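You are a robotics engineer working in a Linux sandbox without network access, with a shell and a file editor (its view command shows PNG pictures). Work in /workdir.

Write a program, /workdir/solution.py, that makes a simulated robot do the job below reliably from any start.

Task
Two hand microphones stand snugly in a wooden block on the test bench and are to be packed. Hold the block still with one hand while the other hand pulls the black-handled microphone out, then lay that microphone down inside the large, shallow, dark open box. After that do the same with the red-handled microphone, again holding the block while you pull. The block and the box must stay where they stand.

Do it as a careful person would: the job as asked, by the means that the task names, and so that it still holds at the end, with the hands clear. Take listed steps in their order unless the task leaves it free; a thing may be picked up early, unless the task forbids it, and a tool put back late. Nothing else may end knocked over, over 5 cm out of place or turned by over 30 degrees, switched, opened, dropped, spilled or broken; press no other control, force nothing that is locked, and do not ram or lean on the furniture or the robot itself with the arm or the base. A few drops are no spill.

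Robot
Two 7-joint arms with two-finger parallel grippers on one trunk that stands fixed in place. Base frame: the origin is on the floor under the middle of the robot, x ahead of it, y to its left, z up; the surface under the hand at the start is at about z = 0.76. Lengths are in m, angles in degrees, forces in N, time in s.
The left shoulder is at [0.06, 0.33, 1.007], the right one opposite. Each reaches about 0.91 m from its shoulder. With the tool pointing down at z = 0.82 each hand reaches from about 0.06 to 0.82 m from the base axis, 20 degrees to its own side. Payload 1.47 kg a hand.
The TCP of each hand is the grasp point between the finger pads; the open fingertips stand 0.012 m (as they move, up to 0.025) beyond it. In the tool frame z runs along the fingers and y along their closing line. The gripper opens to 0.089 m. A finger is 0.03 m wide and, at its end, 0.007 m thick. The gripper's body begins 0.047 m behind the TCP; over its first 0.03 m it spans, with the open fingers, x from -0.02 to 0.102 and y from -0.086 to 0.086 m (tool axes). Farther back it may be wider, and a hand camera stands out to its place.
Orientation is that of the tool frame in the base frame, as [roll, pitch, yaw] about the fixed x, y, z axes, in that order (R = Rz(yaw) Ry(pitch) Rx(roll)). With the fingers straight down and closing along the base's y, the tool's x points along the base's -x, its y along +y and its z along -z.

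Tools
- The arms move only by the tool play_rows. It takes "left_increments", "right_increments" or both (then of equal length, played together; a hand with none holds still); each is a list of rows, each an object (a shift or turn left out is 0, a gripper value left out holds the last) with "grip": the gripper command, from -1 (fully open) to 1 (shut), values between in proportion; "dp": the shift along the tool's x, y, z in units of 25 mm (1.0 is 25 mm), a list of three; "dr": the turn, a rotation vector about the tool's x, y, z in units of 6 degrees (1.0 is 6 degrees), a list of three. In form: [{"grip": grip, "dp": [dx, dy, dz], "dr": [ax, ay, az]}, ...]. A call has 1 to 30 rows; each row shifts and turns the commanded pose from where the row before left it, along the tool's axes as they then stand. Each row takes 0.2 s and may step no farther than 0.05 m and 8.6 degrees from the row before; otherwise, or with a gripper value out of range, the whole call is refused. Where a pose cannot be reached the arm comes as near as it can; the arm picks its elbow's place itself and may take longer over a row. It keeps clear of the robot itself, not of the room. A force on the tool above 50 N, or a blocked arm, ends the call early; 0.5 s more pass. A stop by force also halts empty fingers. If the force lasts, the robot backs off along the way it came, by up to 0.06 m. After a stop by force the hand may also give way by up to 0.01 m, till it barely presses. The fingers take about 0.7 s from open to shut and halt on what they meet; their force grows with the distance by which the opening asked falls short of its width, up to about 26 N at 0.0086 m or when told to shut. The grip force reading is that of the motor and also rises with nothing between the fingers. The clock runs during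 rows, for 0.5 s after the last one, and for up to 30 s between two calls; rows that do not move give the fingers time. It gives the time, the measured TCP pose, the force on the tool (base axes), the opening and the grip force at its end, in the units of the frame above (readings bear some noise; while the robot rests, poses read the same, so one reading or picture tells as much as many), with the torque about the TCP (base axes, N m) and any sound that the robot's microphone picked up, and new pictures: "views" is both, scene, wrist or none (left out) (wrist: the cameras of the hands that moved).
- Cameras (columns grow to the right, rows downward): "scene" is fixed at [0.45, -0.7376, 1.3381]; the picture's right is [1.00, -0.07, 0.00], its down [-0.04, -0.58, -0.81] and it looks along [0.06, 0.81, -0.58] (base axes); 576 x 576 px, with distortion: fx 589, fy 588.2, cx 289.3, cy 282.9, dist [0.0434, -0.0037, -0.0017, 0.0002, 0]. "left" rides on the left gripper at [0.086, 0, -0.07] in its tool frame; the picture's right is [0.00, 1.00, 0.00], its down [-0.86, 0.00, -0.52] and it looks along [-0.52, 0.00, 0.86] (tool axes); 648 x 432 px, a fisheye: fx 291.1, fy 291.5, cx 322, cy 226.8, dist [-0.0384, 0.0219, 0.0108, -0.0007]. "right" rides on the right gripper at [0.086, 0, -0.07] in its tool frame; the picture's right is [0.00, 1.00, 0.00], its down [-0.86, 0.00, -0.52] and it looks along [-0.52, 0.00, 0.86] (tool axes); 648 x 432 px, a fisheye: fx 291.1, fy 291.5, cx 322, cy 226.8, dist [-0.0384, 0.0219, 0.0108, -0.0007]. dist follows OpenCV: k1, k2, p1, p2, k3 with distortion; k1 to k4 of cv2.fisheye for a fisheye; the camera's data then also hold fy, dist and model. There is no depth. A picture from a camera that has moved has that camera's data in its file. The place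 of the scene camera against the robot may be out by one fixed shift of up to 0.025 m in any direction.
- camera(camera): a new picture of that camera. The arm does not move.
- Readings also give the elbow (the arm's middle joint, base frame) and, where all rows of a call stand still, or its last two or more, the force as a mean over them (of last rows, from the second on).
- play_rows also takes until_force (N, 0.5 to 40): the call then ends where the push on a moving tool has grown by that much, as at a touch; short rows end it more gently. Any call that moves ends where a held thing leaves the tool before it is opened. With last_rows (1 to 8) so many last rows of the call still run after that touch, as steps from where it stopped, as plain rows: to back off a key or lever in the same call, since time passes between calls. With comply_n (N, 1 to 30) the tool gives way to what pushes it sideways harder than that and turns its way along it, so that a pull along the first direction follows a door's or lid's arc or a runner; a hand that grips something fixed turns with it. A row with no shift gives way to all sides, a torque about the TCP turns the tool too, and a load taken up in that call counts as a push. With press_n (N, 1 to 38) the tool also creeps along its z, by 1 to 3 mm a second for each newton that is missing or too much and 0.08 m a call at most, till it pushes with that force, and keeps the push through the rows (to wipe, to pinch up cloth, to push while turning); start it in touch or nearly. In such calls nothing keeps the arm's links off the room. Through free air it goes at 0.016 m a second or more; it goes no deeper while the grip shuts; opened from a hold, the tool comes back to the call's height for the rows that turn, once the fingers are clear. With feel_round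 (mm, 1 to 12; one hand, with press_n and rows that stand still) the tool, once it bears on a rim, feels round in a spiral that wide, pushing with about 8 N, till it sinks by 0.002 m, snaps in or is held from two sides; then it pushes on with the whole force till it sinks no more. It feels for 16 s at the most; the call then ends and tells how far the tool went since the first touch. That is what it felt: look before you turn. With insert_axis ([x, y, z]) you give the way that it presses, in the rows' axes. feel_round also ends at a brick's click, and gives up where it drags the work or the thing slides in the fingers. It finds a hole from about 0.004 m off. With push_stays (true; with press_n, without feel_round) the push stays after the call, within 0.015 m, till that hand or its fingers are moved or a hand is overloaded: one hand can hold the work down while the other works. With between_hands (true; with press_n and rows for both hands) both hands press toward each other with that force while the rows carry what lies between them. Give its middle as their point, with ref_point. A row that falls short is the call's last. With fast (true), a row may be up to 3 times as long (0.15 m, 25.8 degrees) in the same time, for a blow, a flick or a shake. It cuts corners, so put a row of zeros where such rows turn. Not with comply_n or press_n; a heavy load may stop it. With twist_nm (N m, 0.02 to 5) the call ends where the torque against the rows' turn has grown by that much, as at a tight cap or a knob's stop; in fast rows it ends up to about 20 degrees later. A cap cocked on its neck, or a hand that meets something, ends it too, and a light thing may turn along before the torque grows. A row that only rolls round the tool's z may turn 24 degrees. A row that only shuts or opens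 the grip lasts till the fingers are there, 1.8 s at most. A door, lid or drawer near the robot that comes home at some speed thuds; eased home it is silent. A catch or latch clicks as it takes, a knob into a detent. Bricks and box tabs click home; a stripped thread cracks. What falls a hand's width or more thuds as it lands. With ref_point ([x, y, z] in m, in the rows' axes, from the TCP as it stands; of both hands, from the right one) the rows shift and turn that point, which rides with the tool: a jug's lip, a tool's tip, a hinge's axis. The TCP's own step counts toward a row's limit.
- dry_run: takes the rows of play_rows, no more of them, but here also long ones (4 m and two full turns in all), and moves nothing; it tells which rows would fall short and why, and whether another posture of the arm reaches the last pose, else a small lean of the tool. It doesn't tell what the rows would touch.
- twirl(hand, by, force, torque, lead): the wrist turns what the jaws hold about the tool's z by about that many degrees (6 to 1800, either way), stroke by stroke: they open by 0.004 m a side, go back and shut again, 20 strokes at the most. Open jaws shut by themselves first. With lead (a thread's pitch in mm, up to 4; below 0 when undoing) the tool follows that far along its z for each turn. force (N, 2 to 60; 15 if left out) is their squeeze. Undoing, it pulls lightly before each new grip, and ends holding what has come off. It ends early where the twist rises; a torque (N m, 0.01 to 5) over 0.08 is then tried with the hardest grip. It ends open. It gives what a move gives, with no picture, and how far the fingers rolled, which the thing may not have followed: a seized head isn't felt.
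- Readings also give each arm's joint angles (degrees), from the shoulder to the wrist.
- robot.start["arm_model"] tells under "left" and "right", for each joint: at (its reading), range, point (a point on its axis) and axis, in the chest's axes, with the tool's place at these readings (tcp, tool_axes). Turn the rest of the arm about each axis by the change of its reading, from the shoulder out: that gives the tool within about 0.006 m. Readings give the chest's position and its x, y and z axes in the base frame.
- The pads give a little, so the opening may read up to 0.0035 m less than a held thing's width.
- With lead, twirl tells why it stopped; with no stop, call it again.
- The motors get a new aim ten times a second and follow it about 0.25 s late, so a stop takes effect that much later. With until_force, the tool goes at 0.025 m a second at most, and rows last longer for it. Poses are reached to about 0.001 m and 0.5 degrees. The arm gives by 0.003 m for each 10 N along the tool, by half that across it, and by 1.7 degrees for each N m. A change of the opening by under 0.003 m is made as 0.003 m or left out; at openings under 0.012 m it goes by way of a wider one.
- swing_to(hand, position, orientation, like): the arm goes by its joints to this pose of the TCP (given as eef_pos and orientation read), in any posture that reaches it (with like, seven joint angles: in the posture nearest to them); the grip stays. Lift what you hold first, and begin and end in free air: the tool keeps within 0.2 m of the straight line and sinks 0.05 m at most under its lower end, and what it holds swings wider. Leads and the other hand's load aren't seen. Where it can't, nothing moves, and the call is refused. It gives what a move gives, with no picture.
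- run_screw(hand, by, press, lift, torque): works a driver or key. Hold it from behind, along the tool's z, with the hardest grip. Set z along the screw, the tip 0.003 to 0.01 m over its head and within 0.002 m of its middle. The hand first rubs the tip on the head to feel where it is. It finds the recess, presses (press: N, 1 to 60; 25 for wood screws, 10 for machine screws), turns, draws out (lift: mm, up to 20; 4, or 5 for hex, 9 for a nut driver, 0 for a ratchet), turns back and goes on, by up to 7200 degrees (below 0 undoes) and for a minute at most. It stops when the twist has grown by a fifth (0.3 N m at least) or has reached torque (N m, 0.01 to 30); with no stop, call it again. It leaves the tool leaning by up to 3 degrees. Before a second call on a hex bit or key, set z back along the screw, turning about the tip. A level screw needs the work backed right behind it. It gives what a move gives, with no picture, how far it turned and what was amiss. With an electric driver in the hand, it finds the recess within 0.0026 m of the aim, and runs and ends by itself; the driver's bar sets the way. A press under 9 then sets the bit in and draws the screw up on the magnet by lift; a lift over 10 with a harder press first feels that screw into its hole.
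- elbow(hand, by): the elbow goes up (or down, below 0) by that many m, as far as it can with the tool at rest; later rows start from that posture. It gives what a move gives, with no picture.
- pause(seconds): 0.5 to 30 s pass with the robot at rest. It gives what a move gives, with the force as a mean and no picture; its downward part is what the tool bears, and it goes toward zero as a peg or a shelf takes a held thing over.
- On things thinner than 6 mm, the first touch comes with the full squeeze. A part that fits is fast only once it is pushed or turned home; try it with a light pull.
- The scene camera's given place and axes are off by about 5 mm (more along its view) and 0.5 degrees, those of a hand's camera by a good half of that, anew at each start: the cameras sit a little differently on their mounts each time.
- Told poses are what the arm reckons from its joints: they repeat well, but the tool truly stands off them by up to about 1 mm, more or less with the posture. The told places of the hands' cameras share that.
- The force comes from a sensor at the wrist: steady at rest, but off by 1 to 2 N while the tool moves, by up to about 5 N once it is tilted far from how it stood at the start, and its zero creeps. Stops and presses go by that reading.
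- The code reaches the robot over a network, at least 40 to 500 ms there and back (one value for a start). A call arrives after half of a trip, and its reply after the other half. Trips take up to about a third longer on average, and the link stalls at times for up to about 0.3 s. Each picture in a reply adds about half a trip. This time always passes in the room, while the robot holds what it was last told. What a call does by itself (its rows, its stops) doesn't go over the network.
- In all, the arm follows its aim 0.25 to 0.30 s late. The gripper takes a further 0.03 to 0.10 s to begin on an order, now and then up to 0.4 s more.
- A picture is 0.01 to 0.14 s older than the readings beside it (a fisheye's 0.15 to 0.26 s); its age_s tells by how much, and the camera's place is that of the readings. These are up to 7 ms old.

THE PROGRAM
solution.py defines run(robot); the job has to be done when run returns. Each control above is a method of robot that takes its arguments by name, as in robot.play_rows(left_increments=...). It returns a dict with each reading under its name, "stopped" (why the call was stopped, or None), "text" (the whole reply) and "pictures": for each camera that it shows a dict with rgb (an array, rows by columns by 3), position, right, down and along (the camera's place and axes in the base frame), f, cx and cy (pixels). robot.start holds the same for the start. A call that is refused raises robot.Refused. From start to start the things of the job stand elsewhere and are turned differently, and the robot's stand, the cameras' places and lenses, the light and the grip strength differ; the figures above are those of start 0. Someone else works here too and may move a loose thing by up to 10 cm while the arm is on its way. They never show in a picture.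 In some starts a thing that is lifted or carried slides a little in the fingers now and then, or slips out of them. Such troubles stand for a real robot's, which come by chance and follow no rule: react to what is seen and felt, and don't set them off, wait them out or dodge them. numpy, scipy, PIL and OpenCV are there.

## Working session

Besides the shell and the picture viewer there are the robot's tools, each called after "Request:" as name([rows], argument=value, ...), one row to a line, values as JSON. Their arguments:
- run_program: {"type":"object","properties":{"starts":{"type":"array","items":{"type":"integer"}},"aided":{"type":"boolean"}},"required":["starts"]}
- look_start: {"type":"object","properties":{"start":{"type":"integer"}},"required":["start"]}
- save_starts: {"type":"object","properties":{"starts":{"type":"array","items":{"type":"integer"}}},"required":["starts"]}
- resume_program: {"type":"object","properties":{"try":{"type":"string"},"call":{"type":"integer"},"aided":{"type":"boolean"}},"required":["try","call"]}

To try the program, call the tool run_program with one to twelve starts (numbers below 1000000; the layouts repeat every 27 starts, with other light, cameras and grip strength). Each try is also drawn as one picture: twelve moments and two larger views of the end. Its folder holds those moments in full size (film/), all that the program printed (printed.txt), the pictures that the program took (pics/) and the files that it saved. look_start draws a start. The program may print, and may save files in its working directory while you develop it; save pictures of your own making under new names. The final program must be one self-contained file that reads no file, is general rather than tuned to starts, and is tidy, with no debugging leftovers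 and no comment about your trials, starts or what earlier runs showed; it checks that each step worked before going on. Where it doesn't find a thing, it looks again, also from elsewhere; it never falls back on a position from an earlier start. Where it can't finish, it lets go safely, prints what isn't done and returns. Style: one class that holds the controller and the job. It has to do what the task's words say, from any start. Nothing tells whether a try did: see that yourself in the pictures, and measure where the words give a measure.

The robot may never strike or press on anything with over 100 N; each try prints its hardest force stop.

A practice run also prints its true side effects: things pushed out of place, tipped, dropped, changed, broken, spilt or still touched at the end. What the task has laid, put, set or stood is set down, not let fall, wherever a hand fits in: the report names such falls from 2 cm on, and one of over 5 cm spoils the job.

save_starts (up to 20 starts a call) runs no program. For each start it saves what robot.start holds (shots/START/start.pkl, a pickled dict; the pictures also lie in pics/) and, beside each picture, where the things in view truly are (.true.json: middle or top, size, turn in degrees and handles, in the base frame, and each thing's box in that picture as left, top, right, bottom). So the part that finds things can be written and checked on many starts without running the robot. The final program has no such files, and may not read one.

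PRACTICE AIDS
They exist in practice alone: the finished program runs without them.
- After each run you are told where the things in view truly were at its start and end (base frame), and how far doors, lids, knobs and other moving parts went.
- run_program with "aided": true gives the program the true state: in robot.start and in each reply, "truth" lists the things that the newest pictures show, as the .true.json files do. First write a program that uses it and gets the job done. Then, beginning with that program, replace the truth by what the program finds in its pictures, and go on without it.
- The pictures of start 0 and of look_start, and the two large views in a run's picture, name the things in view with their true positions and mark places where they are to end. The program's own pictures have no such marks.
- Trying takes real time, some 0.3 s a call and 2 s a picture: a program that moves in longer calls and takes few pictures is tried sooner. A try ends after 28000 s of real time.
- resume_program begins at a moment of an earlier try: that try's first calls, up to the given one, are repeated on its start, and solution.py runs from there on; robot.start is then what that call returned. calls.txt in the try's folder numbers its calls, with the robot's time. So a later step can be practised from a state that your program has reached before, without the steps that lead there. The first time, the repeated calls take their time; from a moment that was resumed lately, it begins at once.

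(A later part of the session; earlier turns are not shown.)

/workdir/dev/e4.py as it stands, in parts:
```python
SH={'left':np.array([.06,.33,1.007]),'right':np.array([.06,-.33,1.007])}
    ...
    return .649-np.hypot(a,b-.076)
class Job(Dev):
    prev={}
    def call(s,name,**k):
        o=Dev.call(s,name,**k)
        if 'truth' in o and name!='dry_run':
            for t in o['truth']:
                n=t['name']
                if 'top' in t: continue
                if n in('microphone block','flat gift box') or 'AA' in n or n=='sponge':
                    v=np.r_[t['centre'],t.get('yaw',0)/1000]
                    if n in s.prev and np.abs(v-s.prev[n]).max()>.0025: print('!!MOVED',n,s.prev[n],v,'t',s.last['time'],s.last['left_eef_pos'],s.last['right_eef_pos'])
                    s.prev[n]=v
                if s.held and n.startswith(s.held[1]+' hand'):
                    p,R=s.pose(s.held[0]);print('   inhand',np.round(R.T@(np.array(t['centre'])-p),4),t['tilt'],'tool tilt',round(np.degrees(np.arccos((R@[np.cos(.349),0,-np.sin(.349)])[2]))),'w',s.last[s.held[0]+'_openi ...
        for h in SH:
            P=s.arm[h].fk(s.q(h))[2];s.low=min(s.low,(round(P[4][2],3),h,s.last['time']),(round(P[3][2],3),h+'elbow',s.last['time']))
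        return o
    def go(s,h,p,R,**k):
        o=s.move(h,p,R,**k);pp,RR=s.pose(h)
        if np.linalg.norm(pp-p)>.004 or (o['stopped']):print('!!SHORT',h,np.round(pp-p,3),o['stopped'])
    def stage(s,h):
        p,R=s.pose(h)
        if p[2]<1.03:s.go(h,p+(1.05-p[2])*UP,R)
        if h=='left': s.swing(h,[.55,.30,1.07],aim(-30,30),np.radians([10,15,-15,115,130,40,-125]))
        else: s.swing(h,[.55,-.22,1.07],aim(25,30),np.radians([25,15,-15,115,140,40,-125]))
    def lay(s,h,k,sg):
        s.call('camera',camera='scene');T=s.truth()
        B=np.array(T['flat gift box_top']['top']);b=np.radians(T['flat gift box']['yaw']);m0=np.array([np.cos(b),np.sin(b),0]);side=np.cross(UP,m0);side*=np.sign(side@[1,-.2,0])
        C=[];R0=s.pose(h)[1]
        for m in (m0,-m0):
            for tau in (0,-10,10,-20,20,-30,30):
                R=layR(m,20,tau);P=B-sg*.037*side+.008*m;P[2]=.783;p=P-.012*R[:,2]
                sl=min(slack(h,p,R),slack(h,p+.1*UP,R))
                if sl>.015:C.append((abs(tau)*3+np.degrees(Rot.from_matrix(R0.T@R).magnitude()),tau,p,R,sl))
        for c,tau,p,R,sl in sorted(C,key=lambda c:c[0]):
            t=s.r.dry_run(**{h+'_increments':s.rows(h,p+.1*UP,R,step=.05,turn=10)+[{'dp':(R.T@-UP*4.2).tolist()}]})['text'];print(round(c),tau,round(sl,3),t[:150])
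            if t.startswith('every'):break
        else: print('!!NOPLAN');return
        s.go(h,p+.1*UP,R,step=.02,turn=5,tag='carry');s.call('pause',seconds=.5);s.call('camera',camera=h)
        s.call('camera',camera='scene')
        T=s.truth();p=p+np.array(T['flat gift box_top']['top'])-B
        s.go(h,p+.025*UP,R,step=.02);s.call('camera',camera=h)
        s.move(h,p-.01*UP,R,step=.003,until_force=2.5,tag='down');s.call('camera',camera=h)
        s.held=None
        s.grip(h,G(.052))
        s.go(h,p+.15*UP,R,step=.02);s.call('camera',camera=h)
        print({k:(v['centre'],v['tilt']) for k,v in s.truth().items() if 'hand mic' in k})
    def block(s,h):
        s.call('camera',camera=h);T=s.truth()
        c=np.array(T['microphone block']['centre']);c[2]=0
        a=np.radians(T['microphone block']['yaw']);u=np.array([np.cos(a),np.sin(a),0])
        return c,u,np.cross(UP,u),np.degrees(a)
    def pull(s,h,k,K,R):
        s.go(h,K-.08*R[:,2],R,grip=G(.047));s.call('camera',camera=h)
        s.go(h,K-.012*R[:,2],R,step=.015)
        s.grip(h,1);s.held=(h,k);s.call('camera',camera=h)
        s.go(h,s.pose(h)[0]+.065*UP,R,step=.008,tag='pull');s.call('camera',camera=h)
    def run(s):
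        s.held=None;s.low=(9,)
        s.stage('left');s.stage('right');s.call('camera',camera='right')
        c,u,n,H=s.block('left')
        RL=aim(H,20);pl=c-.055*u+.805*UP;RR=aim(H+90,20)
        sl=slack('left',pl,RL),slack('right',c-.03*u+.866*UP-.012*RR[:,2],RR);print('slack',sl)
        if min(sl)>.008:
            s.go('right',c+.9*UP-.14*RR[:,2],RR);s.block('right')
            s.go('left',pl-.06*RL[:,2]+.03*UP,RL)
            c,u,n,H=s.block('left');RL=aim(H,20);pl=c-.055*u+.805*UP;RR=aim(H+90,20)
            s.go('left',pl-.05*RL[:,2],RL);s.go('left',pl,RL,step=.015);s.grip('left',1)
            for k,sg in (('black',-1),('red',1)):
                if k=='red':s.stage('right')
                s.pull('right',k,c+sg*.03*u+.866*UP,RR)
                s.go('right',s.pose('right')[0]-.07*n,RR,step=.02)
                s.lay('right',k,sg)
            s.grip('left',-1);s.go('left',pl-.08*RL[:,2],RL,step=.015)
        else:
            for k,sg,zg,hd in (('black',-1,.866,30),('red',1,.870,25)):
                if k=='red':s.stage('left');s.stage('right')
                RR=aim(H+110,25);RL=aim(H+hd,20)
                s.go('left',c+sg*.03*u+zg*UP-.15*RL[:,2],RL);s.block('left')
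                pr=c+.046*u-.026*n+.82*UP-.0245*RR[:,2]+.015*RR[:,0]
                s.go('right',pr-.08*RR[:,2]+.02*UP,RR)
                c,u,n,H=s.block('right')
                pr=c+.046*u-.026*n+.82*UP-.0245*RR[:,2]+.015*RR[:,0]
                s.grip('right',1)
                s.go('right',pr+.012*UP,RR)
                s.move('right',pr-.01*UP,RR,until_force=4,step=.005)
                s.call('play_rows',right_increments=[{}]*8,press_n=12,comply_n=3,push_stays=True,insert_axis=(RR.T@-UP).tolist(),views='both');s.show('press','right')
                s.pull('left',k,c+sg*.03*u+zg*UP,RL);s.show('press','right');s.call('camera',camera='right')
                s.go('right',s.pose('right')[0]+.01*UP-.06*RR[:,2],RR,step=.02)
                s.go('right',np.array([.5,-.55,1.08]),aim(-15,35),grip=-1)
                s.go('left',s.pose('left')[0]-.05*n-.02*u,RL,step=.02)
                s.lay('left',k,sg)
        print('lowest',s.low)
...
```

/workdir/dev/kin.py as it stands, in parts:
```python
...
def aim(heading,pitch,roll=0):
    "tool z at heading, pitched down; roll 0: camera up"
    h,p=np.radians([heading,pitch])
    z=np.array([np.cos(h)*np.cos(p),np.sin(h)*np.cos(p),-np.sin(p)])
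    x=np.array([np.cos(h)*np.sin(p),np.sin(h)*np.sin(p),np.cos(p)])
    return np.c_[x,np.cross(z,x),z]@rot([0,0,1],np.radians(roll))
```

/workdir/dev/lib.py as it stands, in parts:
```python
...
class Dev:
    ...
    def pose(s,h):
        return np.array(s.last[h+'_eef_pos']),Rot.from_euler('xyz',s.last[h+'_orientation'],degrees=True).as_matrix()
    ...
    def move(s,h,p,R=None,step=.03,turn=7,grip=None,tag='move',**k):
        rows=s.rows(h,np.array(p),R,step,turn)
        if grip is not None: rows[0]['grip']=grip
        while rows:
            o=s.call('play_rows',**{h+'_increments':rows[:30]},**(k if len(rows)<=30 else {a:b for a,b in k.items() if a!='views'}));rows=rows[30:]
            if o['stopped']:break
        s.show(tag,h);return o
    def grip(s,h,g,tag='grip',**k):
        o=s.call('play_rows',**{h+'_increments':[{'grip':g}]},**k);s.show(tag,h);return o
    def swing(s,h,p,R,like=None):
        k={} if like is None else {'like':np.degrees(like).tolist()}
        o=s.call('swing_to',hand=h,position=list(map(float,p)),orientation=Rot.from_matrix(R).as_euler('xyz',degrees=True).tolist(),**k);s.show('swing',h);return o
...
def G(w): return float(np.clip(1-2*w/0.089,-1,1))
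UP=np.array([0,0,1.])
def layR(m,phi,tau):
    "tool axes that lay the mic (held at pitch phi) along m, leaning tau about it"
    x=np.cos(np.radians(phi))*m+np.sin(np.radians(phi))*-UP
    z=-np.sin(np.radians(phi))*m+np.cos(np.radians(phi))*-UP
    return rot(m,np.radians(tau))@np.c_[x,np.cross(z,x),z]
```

```bash
cd /workdir/dev; python3 - <<'E'
s=open('e4.py').read()
s=s.replace("class Job(Dev):\n    prev={}","""_log=open('log.txt','w')
def print(*a): _log.write(' '.join(map(str,a))+'\\n');_log.flush()
class Job(Dev):
    prev={};known={}
    def truth(s):
        s.known.update(Dev.truth(s));return s.known""")
s=s.replace("s.held=None;s.low=(9,)","s.held=None;s.low=(9,);s.truth()")
s=s.replace("""    def stage(s,h):
        p,R=s.pose(h)
        if p[2]<1.03:s.go(h,p+(1.05-p[2])*UP,R)
        if h=='left': s.swing(h,[.55,.30,1.07],aim(-30,30),np.radians([10,15,-15,115,130,40,-125]))
        else: s.swing(h,[.55,-.22,1.07],aim(25,30),np.radians([25,15,-15,115,140,40,-125]))""",
"""    def stage(s,h,P,R):
        p,R0=s.pose(h)
        if p[2]<.99:s.go(h,p+(1.03-p[2])*UP,aim(0,90) if R0[2,2]<-.8 and 0 else R0,step=.03)
        p=P-.15*R[:,2];p[2]=1.04
        s.swing(h,p,R,np.radians([10 if h=='left' else 30,30,-10,90,130,35,-120]));s.call('camera',camera=h)""")
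s=s.replace("""        s.stage('left');s.stage('right');s.call('camera',camera='right')
        c,u,n,H=s.block('left')""","""        c,u,n,H=s.block('scene')""")
s=s.replace("""            s.go('right',c+.9*UP-.14*RR[:,2],RR);s.block('right')
""","""            s.stage('left',pl,RL);s.stage('right',c,RR)
""")
s=s.replace("if k=='red':s.stage('right')\n","if k=='red':s.stage('right',c,RR)\n")
s=s.replace("""                if k=='red':s.stage('left');s.stage('right')
                RR=aim(H+110,25);RL=aim(H+hd,20)
""","""                RR=aim(H+110,25);RL=aim(H+hd,25)
                s.stage('left',c-.03*u,RL);s.stage('right',c+.05*u,RR)
""")
s=s.replace("RR=aim(H+90,20)","RR=aim(H+90,25)").replace("layR(m,20,tau)","layR(m,20.5,tau)").replace(".349",".436")
s=s.replace("s.go('right',s.pose('right')[0]+.01*UP-.06*RR[:,2],RR,step=.02)","s.move('right',s.pose('right')[0]+.03*UP,RR,step=.01);s.go('right',s.pose('right')[0]-.07*RR[:,2],RR,step=.02)")
s=s.replace("s.go(h,p+.15*UP,R,step=.02);s.call('camera',camera=h)","s.go(h,p+.1*UP,R,step=.02);s.call('camera',camera=h);s.go(h,p+.2*UP+.08*(SH[h]-p)/np.linalg.norm(SH[h]-p)-.05*m,R,step=.03);s.call('camera',camera=h)")
s=s.replace("s.call('camera',camera='scene')\n        T=s.truth();p=p+","T=s.truth();p=p+")
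s=s.replace("        s.go(h,K-.08*R[:,2],R,grip=G(.047));s.call('camera',camera=h)\n","        s.go(h,K-.08*R[:,2],R,grip=-1);s.call('camera',camera=h);s.grip(h,G(.047))\n")
s=s.replace("s.go(h,K-.012*R[:,2],R,step=.015)","s.go(h,K-.012*R[:,2],R,step=.015)")
s=s.replace("    def call(s,name,**k):\n        o=Dev.call(s,name,**k)\n","    def call(s,name,**k):\n        o=Dev.call(s,name,**k);s.truth()\n")
open('e4.py','w').write(s)
E
cat kin.py lib.py e4.py > ../solution.py
```

```text
(no output)
```

Request:
run_program(starts=[7,17,25,3,21,40,49,53], aided=true)

```text
start 7: the program ran to its end; ended at 102 s after 79 calls; force stops 0; side effects: none; picture: runs/007_start7/film.png
truly, at the start (base frame, m): microphone block middle [0.785, 0.177, 0.79], turned -75.0 degrees; black hand microphone middle [0.777, 0.206, 0.857], turned -75.0 degrees; flat gift box top [0.479, -0.085, 0.763], turned 44.0 degrees; red hand microphone middle [0.793, 0.148, 0.857], turned -75.0 degrees; flat gift box middle [0.479, -0.085, 0.778], turned 44.0 degrees; blue AA cell middle [0.652, -0.168, 0.767], turned -100.0 degrees; clear adapter pack middle [0.594, -0.276, 0.768], turned -144.0 degrees; green AA cell middle [0.711, -0.124, 0.767], turned -121.0 degrees; sponge middle [0.513, -0.357, 0.776]; orange AA cell middle [0.679, -0.233, 0.767], turned -140.0 degrees; white AA cell middle [0.714, -0.184, 0.767], turned -157.0 degrees; cell test button middle [0.782, -0.095, 0.785], slid to -0.0 (shut 0.0, open 0.002); cell tester cradle spring contact middle [0.798, -0.061, 0.79], slid to -0.0 (shut 0.0, open 0.005)
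truly, at the end (base frame, m): microphone block middle [0.785, 0.177, 0.79], turned -75.0 degrees; black hand microphone middle [0.507, -0.118, 0.783], turned -21.0 degrees; flat gift box top [0.479, -0.085, 0.763], turned 44.0 degrees; red hand microphone middle [0.457, -0.056, 0.784], turned 141.0 degrees; flat gift box middle [0.479, -0.085, 0.778], turned 44.0 degrees; parts bin middle [0.686, -0.53, 0.822], turned -135.0 degrees; spare XLR plug middle [0.659, -0.532, 0.773], turned 39.0 degrees; sponge middle [0.513, -0.357, 0.776]; spare red jack plug middle [0.679, -0.473, 0.771], turned 28.0 degrees; spare black jack plug middle [0.738, -0.567, 0.771], turned -54.0 degrees; blue AA cell middle [0.652, -0.168, 0.767], turned -100.0 degrees; spray bottle trigger middle [0.864, -0.437, 0.985], turned to -0.0 degrees (shut 0.0, open 20.0); green AA cell middle [0.711, -0.124, 0.767], turned -121.0 degrees; spray bottle middle [0.838, -0.463, 0.895], turned -135.0 degrees; clear adapter pack middle [0.594, -0.276, 0.768], turned -144.0 degrees; stubby screwdriver middle [0.728, -0.36, 0.776], turned -125.0 degrees
truly, parts that move: cell test button slides from 0 (shut) to 2 (open) mm: -0 at the start, -0 to -0 on the way, -0 at the end; cell tester cradle spring contact slides from 0 (shut) to 5 (open) mm: -0 at the start, -0 to -0 on the way, -0 at the end; copy button slides from 0 (shut) to 2 (open) mm: -0 at the start, -0 to -0 on the way, -0 at the end; stop button slides from 0 (shut) to 2 (open) mm: -0 at the start, -0 to -0 on the way, -0 at the end; erase button slides from 0 (shut) to 2 (open) mm: -0 at the start, -0 to -0 on the way, -0 at the end; record button slides from 0 (shut) to 2 (open) mm: -0 at the start, -0 to -0 on the way, -0 at the end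; recorder power switch turns from -12 (shut) to 12 (open) degrees: -12 at the start, -12 to -12 on the way, -12 at the end; backup drive power switch turns from -12 (shut) to 12 (open) degrees: -12 at the start, -12 to -12 on the way, -12 at the end

start 17: the program ran to its end; ended at 99 s after 60 calls; force stops 0; side effects: none; picture: runs/007_start17/film.png
truly, at the start (base frame, m): microphone block middle [0.82, 0.071, 0.79], turned -75.0 degrees; black hand microphone middle [0.812, 0.1, 0.857], turned -75.0 degrees; flat gift box top [0.403, -0.31, 0.763], turned -143.0 degrees; red hand microphone middle [0.828, 0.042, 0.857], turned -75.0 degrees; flat gift box middle [0.403, -0.31, 0.778], turned -143.0 degrees; blue AA cell middle [0.687, -0.274, 0.767], turned -100.0 degrees; clear adapter pack middle [0.629, -0.382, 0.768], turned -144.0 degrees; sponge middle [0.548, -0.463, 0.776]; green AA cell middle [0.746, -0.23, 0.767], turned -121.0 degrees; orange AA cell middle [0.714, -0.339, 0.767], turned -140.0 degrees; white AA cell middle [0.75, -0.29, 0.767], turned -157.0 degrees
truly, at the end (base frame, m): microphone block middle [0.821, 0.071, 0.79], turned -75.0 degrees; black hand microphone middle [0.424, -0.34, 0.783], turned -54.0 degrees; flat gift box top [0.403, -0.31, 0.763], turned -143.0 degrees; red hand microphone middle [0.379, -0.28, 0.783], turned -53.0 degrees; record button middle [1.001, 0.03, 0.805], slid to -0.0 (shut 0.0, open 0.002); recorder power switch middle [1.018, 0.052, 0.806], turned to -12.0 degrees (shut -12.0, open 12.0); stop button middle [0.985, 0.009, 0.805], slid to -0.0 (shut 0.0, open 0.002); erase button middle [0.969, -0.011, 0.805], slid to -0.0 (shut 0.0, open 0.002);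 copy button middle [0.886, -0.067, 0.799], slid to -0.0 (shut 0.0, open 0.002); flat gift box middle [0.403, -0.31, 0.778], turned -143.0 degrees; backup drive power switch middle [0.922, -0.061, 0.8], turned to -12.0 degrees (shut -12.0, open 12.0); card backup drive middle [0.898, -0.085, 0.778], turned -146.0 degrees; field recorder middle [1.02, -0.002, 0.781], turned -127.0 degrees; red memory card middle [0.908, -0.1, 0.795], turned -146.0 degrees; level meter power button middle [1.124, 0.118, 0.791], slid to -0.0 (shut 0.0, open 0.002); blue memory card middle [1.037, -0.05, 0.801], turned -127.0 degrees
truly, parts that move: recorder power switch turns from -12 (shut) to 12 (open) degrees: -12 at the start, -12 to -12 on the way, -12 at the end; record button slides from 0 (shut) to 2 (open) mm: -0 at the start, -0 to -0 on the way, -0 at the end; stop button slides from 0 (shut) to 2 (open) mm: -0 at the start, -0 to -0 on the way, -0 at the end; erase button slides from 0 (shut) to 2 (open) mm: -0 at the start, -0 to -0 on the way, -0 at the end; copy button slides from 0 (shut) to 2 (open) mm: -0 at the start, -0 to -0 on the way, -0 at the end; backup drive power switch turns from -12 (shut) to 12 (open) degrees: -12 at the start, -12 to -12 on the way, -12 at the end; cell test button slides from 0 (shut) to 2 (open) mm: -0 at the start, -0 to -0 on the way, -0 at the end; level meter power button slides from 0 (shut) to 2 (open) mm: -0 at the start, -0 to -0 on the way, -0 at the end

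start 25: the program ran to its end; ended at 144 s after 81 calls; force stops 0; side effects: none; picture: runs/007_start25/film.png
truly, at the start (base frame, m): microphone block middle [0.856, 0.106, 0.79], turned -75.0 degrees; black hand microphone middle [0.848, 0.135, 0.857], turned -75.0 degrees; flat gift box top [0.421, -0.254, 0.763], turned -41.0 degrees; red hand microphone middle [0.863, 0.077, 0.857], turned -75.0 degrees; flat gift box middle [0.421, -0.254, 0.778], turned -41.0 degrees; sponge middle [0.583, -0.428, 0.776]; clear adapter pack middle [0.665, -0.346, 0.768], turned -144.0 degrees; blue AA cell middle [0.723, -0.239, 0.767], turned -100.0 degrees; orange AA cell middle [0.75, -0.304, 0.767], turned -140.0 degrees
truly, at the end (base frame, m): microphone block middle [0.856, 0.106, 0.79], turned -75.0 degrees; black hand microphone middle [0.453, -0.222, 0.783], turned 74.0 degrees; flat gift box top [0.421, -0.254, 0.763], turned -41.0 degrees; red hand microphone middle [0.399, -0.286, 0.784], turned 56.0 degrees; flat gift box middle [0.421, -0.254, 0.778], turned -41.0 degrees; sponge middle [0.583, -0.428, 0.776]; spare XLR plug middle [0.73, -0.602, 0.773], turned 39.0 degrees; parts bin middle [0.757, -0.601, 0.822], turned -135.0 degrees; clear adapter pack middle [0.665, -0.346, 0.768], turned -144.0 degrees; spare red jack plug middle [0.75, -0.543, 0.771], turned 28.0 degrees; blue AA cell middle [0.723, -0.239, 0.767], turned -100.0 degrees; spare black jack plug middle [0.808, -0.638, 0.771], turned -54.0 degrees; orange AA cell middle [0.75, -0.304, 0.767], turned -140.0 degrees; spray bottle trigger middle [0.935, -0.508, 0.985], turned to -0.0 degrees (shut 0.0, open 20.0); stubby screwdriver middle [0.799, -0.431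, 0.776], turned -125.0 degrees
truly, parts that move: copy button slides from 0 (shut) to 2 (open) mm: -0 at the start, -0 to -0 on the way, -0 at the end; stop button slides from 0 (shut) to 2 (open) mm: -0 at the start, -0 to -0 on the way, -0 at the end; erase button slides from 0 (shut) to 2 (open) mm: -0 at the start, -0 to -0 on the way, -0 at the end; record button slides from 0 (shut) to 2 (open) mm: -0 at the start, -0 to -0 on the way, -0 at the end; recorder power switch turns from -12 (shut) to 12 (open) degrees: -12 at the start, -12 to -12 on the way, -12 at the end; backup drive power switch turns from -12 (shut) to 12 (open) degrees: -12 at the start, -12 to -12 on the way, -12 at the end; cell tester cradle spring contact slides from 0 (shut) to 5 (open) mm: -0 at the start, -0 to -0 on the way, -0 at the end; cell test button slides from 0 (shut) to 2 (open) mm: -0 at the start, -0 to -0 on the way, -0 at the end

start 3: the program ran to its end; ended at 74 s after 60 calls; force stops 0; side effects: none; picture: runs/007_start3/film.png
truly, at the start (base frame, m): microphone block middle [0.785, 0.035, 0.79], turned -75.0 degrees; black hand microphone middle [0.777, 0.064, 0.857], turned -75.0 degrees; flat gift box top [0.544, -0.15, 0.763], turned 52.0 degrees; red hand microphone middle [0.793, 0.006, 0.857], turned -75.0 degrees; flat gift box middle [0.544, -0.15, 0.778], turned 52.0 degrees
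truly, at the end (base frame, m): microphone block middle [0.785, 0.035, 0.79], turned -75.0 degrees; black hand microphone middle [0.572, -0.174, 0.783], turned -39.0 degrees; flat gift box top [0.544, -0.15, 0.763], turned 52.0 degrees; red hand microphone middle [0.515, -0.129, 0.783], turned -38.0 degrees; flat gift box middle [0.544, -0.15, 0.778], turned 52.0 degrees; record button middle [0.965, -0.005, 0.805], slid to -0.0 (shut 0.0, open 0.002); recorder power switch middle [0.982, 0.017, 0.806], turned to -12.0 degrees (shut -12.0, open 12.0); stop button middle [0.95, -0.026, 0.805], slid to -0.0 (shut 0.0, open 0.002); erase button middle [0.934, -0.047, 0.805], slid to -0.0 (shut 0.0, open 0.002); copy button middle [0.851, -0.103, 0.799], slid to -0.0 (shut 0.0, open 0.002); backup drive power switch middle [0.887, -0.097, 0.8], turned to -12.0 degrees (shut -12.0, open 12.0); card backup drive middle [0.863, -0.12, 0.778], turned -146.0 degrees; field recorder middle [0.984, -0.037, 0.781], turned -127.0 degrees; red memory card middle [0.873, -0.135, 0.795], turned -146.0 degrees; level meter power button middle [1.089, 0.083, 0.791], slid to -0.0 (shut 0.0, open 0.002); blue memory card middle [1.002, -0.085, 0.801], turned -127.0 degrees
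truly, parts that move: recorder power switch turns from -12 (shut) to 12 (open) degrees: -12 at the start, -12 to -12 on the way, -12 at the end; record button slides from 0 (shut) to 2 (open) mm: -0 at the start, -0 to -0 on the way, -0 at the end; stop button slides from 0 (shut) to 2 (open) mm: -0 at the start, -0 to -0 on the way, -0 at the end; erase button slides from 0 (shut) to 2 (open) mm: -0 at the start, -0 to -0 on the way, -0 at the end; copy button slides from 0 (shut) to 2 (open) mm: -0 at the start, -0 to -0 on the way, -0 at the end; backup drive power switch turns from -12 (shut) to 12 (open) degrees: -12 at the start, -12 to -12 on the way, -12 at the end; cell tester cradle spring contact slides from 0 (shut) to 5 (open) mm: -0 at the start, -0 to -0 on the way, -0 at the end; cell test button slides from 0 (shut) to 2 (open) mm: -0 at the start, -0 to -0 on the way, -0 at the end

start 21: the program ran to its end; ended at 77 s after 60 calls; force stops 0; side effects: mic block was pushed out of place; picture: runs/007_start21/film.png
truly, at the start (base frame, m): microphone block middle [0.785, 0.106, 0.79], turned -75.0 degrees; black hand microphone middle [0.777, 0.135, 0.857], turned -75.0 degrees; flat gift box top [0.578, -0.025, 0.763], turned 57.0 degrees; red hand microphone middle [0.793, 0.077, 0.857], turned -75.0 degrees; flat gift box middle [0.578, -0.025, 0.778], turned 57.0 degrees; blue AA cell middle [0.652, -0.239, 0.767], turned -100.0 degrees; clear adapter pack middle [0.594, -0.346, 0.768], turned -144.0 degrees; green AA cell middle [0.711, -0.194, 0.767], turned -121.0 degrees; sponge middle [0.513, -0.428, 0.776]; orange AA cell middle [0.679, -0.304, 0.767], turned -140.0 degrees; white AA cell middle [0.714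, -0.254, 0.767], turned -157.0 degrees; cell test button middle [0.782, -0.165, 0.785], slid to -0.0 (shut 0.0, open 0.002); cell tester cradle spring contact middle [0.798, -0.132, 0.79], slid to -0.0 (shut 0.0, open 0.005); cell tester middle [0.806, -0.162, 0.776], turned -125.0 degrees; insulating tape middle [0.778, -0.325, 0.769], turned -135.0 degrees
truly, at the end (base frame, m): microphone block middle [0.787, 0.063, 0.79], turned -114.0 degrees; black hand microphone middle [0.594, -0.048, 0.783], turned -30.0 degrees; flat gift box top [0.56, -0.028, 0.763], turned 60.0 degrees; red hand microphone middle [0.775, 0.035, 0.857], turned -105.0 degrees; flat gift box middle [0.56, -0.028, 0.778], turned 60.0 degrees; record button middle [0.965, 0.065, 0.805], slid to -0.0 (shut 0.0, open 0.002); recorder power switch middle [0.982, 0.088, 0.806], turned to -12.0 degrees (shut -12.0, open 12.0); stop button middle [0.95, 0.045, 0.805], slid to -0.0 (shut 0.0, open 0.002); erase button middle [0.934, 0.024, 0.805], slid to -0.0 (shut 0.0, open 0.002); copy button middle [0.851, -0.032, 0.799], slid to -0.0 (shut 0.0, open 0.002); backup drive power switch middle [0.887, -0.026, 0.8], turned to -12.0 degrees (shut -12.0, open 12.0); card backup drive middle [0.863, -0.049, 0.778], turned -146.0 degrees; field recorder middle [0.984, 0.034, 0.781], turned -127.0 degrees; red memory card middle [0.873, -0.064, 0.795], turned -146.0 degrees; level meter power button middle [1.089, 0.154, 0.791], slid to -0.0 (shut 0.0, open 0.002); blue memory card middle [1.002, -0.014, 0.801], turned -127.0 degrees
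truly, parts that move: cell test button slides from 0 (shut) to 2 (open) mm: -0 at the start, -0 to -0 on the way, -0 at the end; cell tester cradle spring contact slides from 0 (shut) to 5 (open) mm: -0 at the start, -0 to -0 on the way, -0 at the end; recorder power switch turns from -12 (shut) to 12 (open) degrees: -12 at the start, -12 to -12 on the way, -12 at the end; record button slides from 0 (shut) to 2 (open) mm: -0 at the start, -0 to -0 on the way, -0 at the end; stop button slides from 0 (shut) to 2 (open) mm: -0 at the start, -0 to -0 on the way, -0 at the end; erase button slides from 0 (shut) to 2 (open) mm: -0 at the start, -0 to -0 on the way, -0 at the end; copy button slides from 0 (shut) to 2 (open) mm: -0 at the start, -0 to -0 on the way, -0 at the end; backup drive power switch turns from -12 (shut) to 12 (open) degrees: -12 at the start, -12 to -12 on the way, -12 at the end

start 40: the program ran to its end; ended at 133 s after 79 calls; force stops 0; side effects: none; picture: runs/007_start40/film.png
truly, at the start (base frame, m): microphone block middle [0.82, 0.142, 0.79], turned -75.0 degrees; black hand microphone middle [0.812, 0.171, 0.857], turned -75.0 degrees; flat gift box top [0.586, -0.044, 0.763], turned 51.0 degrees; red hand microphone middle [0.828, 0.113, 0.857], turned -75.0 degrees; flat gift box middle [0.586, -0.044, 0.778], turned 51.0 degrees
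truly, at the end (base frame, m): microphone block middle [0.82, 0.142, 0.79], turned -75.0 degrees; black hand microphone middle [0.611, -0.062, 0.783], turned 166.0 degrees; flat gift box top [0.586, -0.044, 0.763], turned 51.0 degrees; red hand microphone middle [0.561, -0.017, 0.784], turned 148.0 degrees; flat gift box middle [0.586, -0.044, 0.778], turned 51.0 degrees; sponge middle [0.548, -0.392, 0.776]; parts bin middle [0.721, -0.566, 0.822], turned -135.0 degrees; spare XLR plug middle [0.695, -0.567, 0.773], turned 39.0 degrees; spare red jack plug middle [0.714, -0.508, 0.771], turned 28.0 degrees; blue AA cell middle [0.687, -0.204, 0.767], turned -100.0 degrees; green AA cell middle [0.746, -0.159, 0.767], turned -121.0 degrees; spare black jack plug middle [0.773, -0.603, 0.771], turned -54.0 degrees; clear adapter pack middle [0.629, -0.311, 0.768], turned -144.0 degrees; cell tester cradle spring contact middle [0.833, -0.097, 0.79], slid to -0.0 (shut 0.0, open 0.005); spray bottle trigger middle [0.899, -0.472, 0.985], turned to -0.0 degrees (shut 0.0, open 20.0); cell test button middle [0.818, -0.13, 0.785], slid to -0.0 (shut 0.0, open 0.002)
truly, parts that move: copy button slides from 0 (shut) to 2 (open) mm: -0 at the start, -0 to -0 on the way, -0 at the end; stop button slides from 0 (shut) to 2 (open) mm: -0 at the start, -0 to -0 on the way, -0 at the end; erase button slides from 0 (shut) to 2 (open) mm: -0 at the start, -0 to -0 on the way, -0 at the end; record button slides from 0 (shut) to 2 (open) mm: -0 at the start, -0 to -0 on the way, -0 at the end; recorder power switch turns from -12 (shut) to 12 (open) degrees: -12 at the start, -12 to -12 on the way, -12 at the end; backup drive power switch turns from -12 (shut) to 12 (open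) degrees: -12 at the start, -12 to -12 on the way, -12 at the end; cell tester cradle spring contact slides from 0 (shut) to 5 (open) mm: -0 at the start, -0 to -0 on the way, -0 at the end; cell test button slides from 0 (shut) to 2 (open) mm: -0 at the start, -0 to -0 on the way, -0 at the end

start 49: the program ran to its end; ended at 122 s after 79 calls; force stops 0; side effects: none; picture: runs/007_start49/film.png
truly, at the start (base frame, m): microphone block middle [0.785, 0.177, 0.79], turned -75.0 degrees; black hand microphone middle [0.777, 0.206, 0.857], turned -75.0 degrees; flat gift box top [0.342, -0.153, 0.763], turned 44.0 degrees; red hand microphone middle [0.793, 0.148, 0.857], turned -75.0 degrees; flat gift box middle [0.342, -0.153, 0.778], turned 44.0 degrees; clear adapter pack middle [0.594, -0.276, 0.768], turned -144.0 degrees; sponge middle [0.513, -0.357, 0.776]; blue AA cell middle [0.652, -0.168, 0.767], turned -100.0 degrees; orange AA cell middle [0.679, -0.233, 0.767], turned -140.0 degrees; green AA cell middle [0.711, -0.124, 0.767], turned -121.0 degrees; white AA cell middle [0.714, -0.184, 0.767], turned -157.0 degrees; cell test button middle [0.782, -0.095, 0.785], slid to -0.0 (shut 0.0, open 0.002); stubby screwdriver middle [0.728, -0.36, 0.776], turned -125.0 degrees; insulating tape middle [0.778, -0.254, 0.769], turned -135.0 degrees; cell tester middle [0.806, -0.092, 0.776], turned -125.0 degrees
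truly, at the end (base frame, m): microphone block middle [0.785, 0.177, 0.79], turned -75.0 degrees; black hand microphone middle [0.37, -0.188, 0.783], turned -21.0 degrees; flat gift box top [0.342, -0.153, 0.763], turned 44.0 degrees; red hand microphone middle [0.322, -0.123, 0.784], turned 141.0 degrees; flat gift box middle [0.342, -0.153, 0.778], turned 44.0 degrees; parts bin middle [0.686, -0.53, 0.822], turned -135.0 degrees; spare XLR plug middle [0.659, -0.532, 0.773], turned 39.0 degrees; sponge middle [0.513, -0.357, 0.776]; spare red jack plug middle [0.679, -0.473, 0.771], turned 28.0 degrees; spare black jack plug middle [0.738, -0.567, 0.771], turned -54.0 degrees; spray bottle trigger middle [0.864, -0.437, 0.985], turned to -0.0 degrees (shut 0.0, open 20.0); spray bottle middle [0.838, -0.463, 0.895], turned -135.0 degrees; clear adapter pack middle [0.594, -0.276, 0.768], turned -144.0 degrees; stubby screwdriver middle [0.728, -0.36, 0.776], turned -125.0 degrees; blue AA cell middle [0.652, -0.168, 0.767], turned -100.0 degrees
truly, parts that move: cell test button slides from 0 (shut) to 2 (open) mm: -0 at the start, -0 to -0 on the way, -0 at the end; copy button slides from 0 (shut) to 2 (open) mm: -0 at the start, -0 to -0 on the way, -0 at the end; stop button slides from 0 (shut) to 2 (open) mm: -0 at the start, -0 to -0 on the way, -0 at the end; erase button slides from 0 (shut) to 2 (open) mm: -0 at the start, -0 to -0 on the way, -0 at the end; record button slides from 0 (shut) to 2 (open) mm: -0 at the start, -0 to -0 on the way, -0 at the end; recorder power switch turns from -12 (shut) to 12 (open) degrees: -12 at the start, -12 to -12 on the way, -12 at the end; backup drive power switch turns from -12 (shut) to 12 (open) degrees: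 -12 at the start, -12 to -12 on the way, -12 at the end; cell tester cradle spring contact slides from 0 (shut) to 5 (open) mm: -0 at the start, -0 to -0 on the way, -0 at the end

start 53: the program ran to its end; ended at 93 s after 62 calls; force stops 0; side effects: mic block was pushed out of place; picture: runs/007_start53/film.png
truly, at the start (base frame, m): microphone block middle [0.785, 0.106, 0.79], turned -75.0 degrees; black hand microphone middle [0.777, 0.135, 0.857], turned -75.0 degrees; flat gift box top [0.445, -0.158, 0.763], turned 134.0 degrees; red hand microphone middle [0.793, 0.077, 0.857], turned -75.0 degrees; flat gift box middle [0.445, -0.158, 0.778], turned 134.0 degrees; blue AA cell middle [0.652, -0.239, 0.767], turned -100.0 degrees; clear adapter pack middle [0.594, -0.346, 0.768], turned -144.0 degrees; green AA cell middle [0.711, -0.194, 0.767], turned -121.0 degrees; orange AA cell middle [0.679, -0.304, 0.767], turned -140.0 degrees; sponge middle [0.513, -0.428, 0.776]; white AA cell middle [0.714, -0.255, 0.767], turned -157.0 degrees; cell test button middle [0.782, -0.165, 0.785], slid to -0.0 (shut 0.0, open 0.002); cell tester cradle spring contact middle [0.798, -0.132, 0.79], slid to -0.0 (shut 0.0, open 0.005)
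truly, at the end (base frame, m): microphone block middle [0.705, 0.022, 0.79], turned -114.0 degrees; black hand microphone middle [0.717, 0.05, 0.857], turned -111.0 degrees; flat gift box top [0.444, -0.159, 0.763], turned 134.0 degrees; red hand microphone middle [0.662, -0.02, 0.881], turned -107.0 degrees; record button middle [0.965, 0.065, 0.805], slid to -0.0 (shut 0.0, open 0.002); recorder power switch middle [0.982, 0.087, 0.806], turned to -12.0 degrees (shut -12.0, open 12.0); stop button middle [0.95, 0.045, 0.805], slid to -0.0 (shut 0.0, open 0.002); erase button middle [0.934, 0.024, 0.805], slid to -0.0 (shut 0.0, open 0.002); copy button middle [0.851, -0.032, 0.799], slid to -0.0 (shut 0.0, open 0.002); flat gift box middle [0.444, -0.159, 0.778], turned 134.0 degrees; backup drive power switch middle [0.887, -0.026, 0.8], turned to -12.0 degrees (shut -12.0, open 12.0); card backup drive middle [0.863, -0.049, 0.778], turned -146.0 degrees; field recorder middle [0.984, 0.033, 0.781], turned -127.0 degrees; red memory card middle [0.873, -0.064, 0.795], turned -146.0 degrees; level meter power button middle [1.089, 0.154, 0.791], slid to -0.0 (shut 0.0, open 0.002); blue memory card middle [1.002, -0.015, 0.801], turned -127.0 degrees
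truly, parts that move: cell test button slides from 0 (shut) to 2 (open) mm: -0 at the start, -0 to -0 on the way, -0 at the end; cell tester cradle spring contact slides from 0 (shut) to 5 (open) mm: -0 at the start, -0 to -0 on the way, -0 at the end; recorder power switch turns from -12 (shut) to 12 (open) degrees: -12 at the start, -12 to -12 on the way, -12 at the end; record button slides from 0 (shut) to 2 (open) mm: -0 at the start, -0 to -0 on the way, -0 at the end; stop button slides from 0 (shut) to 2 (open) mm: -0 at the start, -0 to -0 on the way, -0 at the end; erase button slides from 0 (shut) to 2 (open) mm: -0 at the start, -0 to -0 on the way, -0 at the end; copy button slides from 0 (shut) to 2 (open) mm: -0 at the start, -0 to -0 on the way, -0 at the end; backup drive power switch turns from -12 (shut) to 12 (open) degrees: -12 at the start, -12 to -12 on the way, -12 at the end
```

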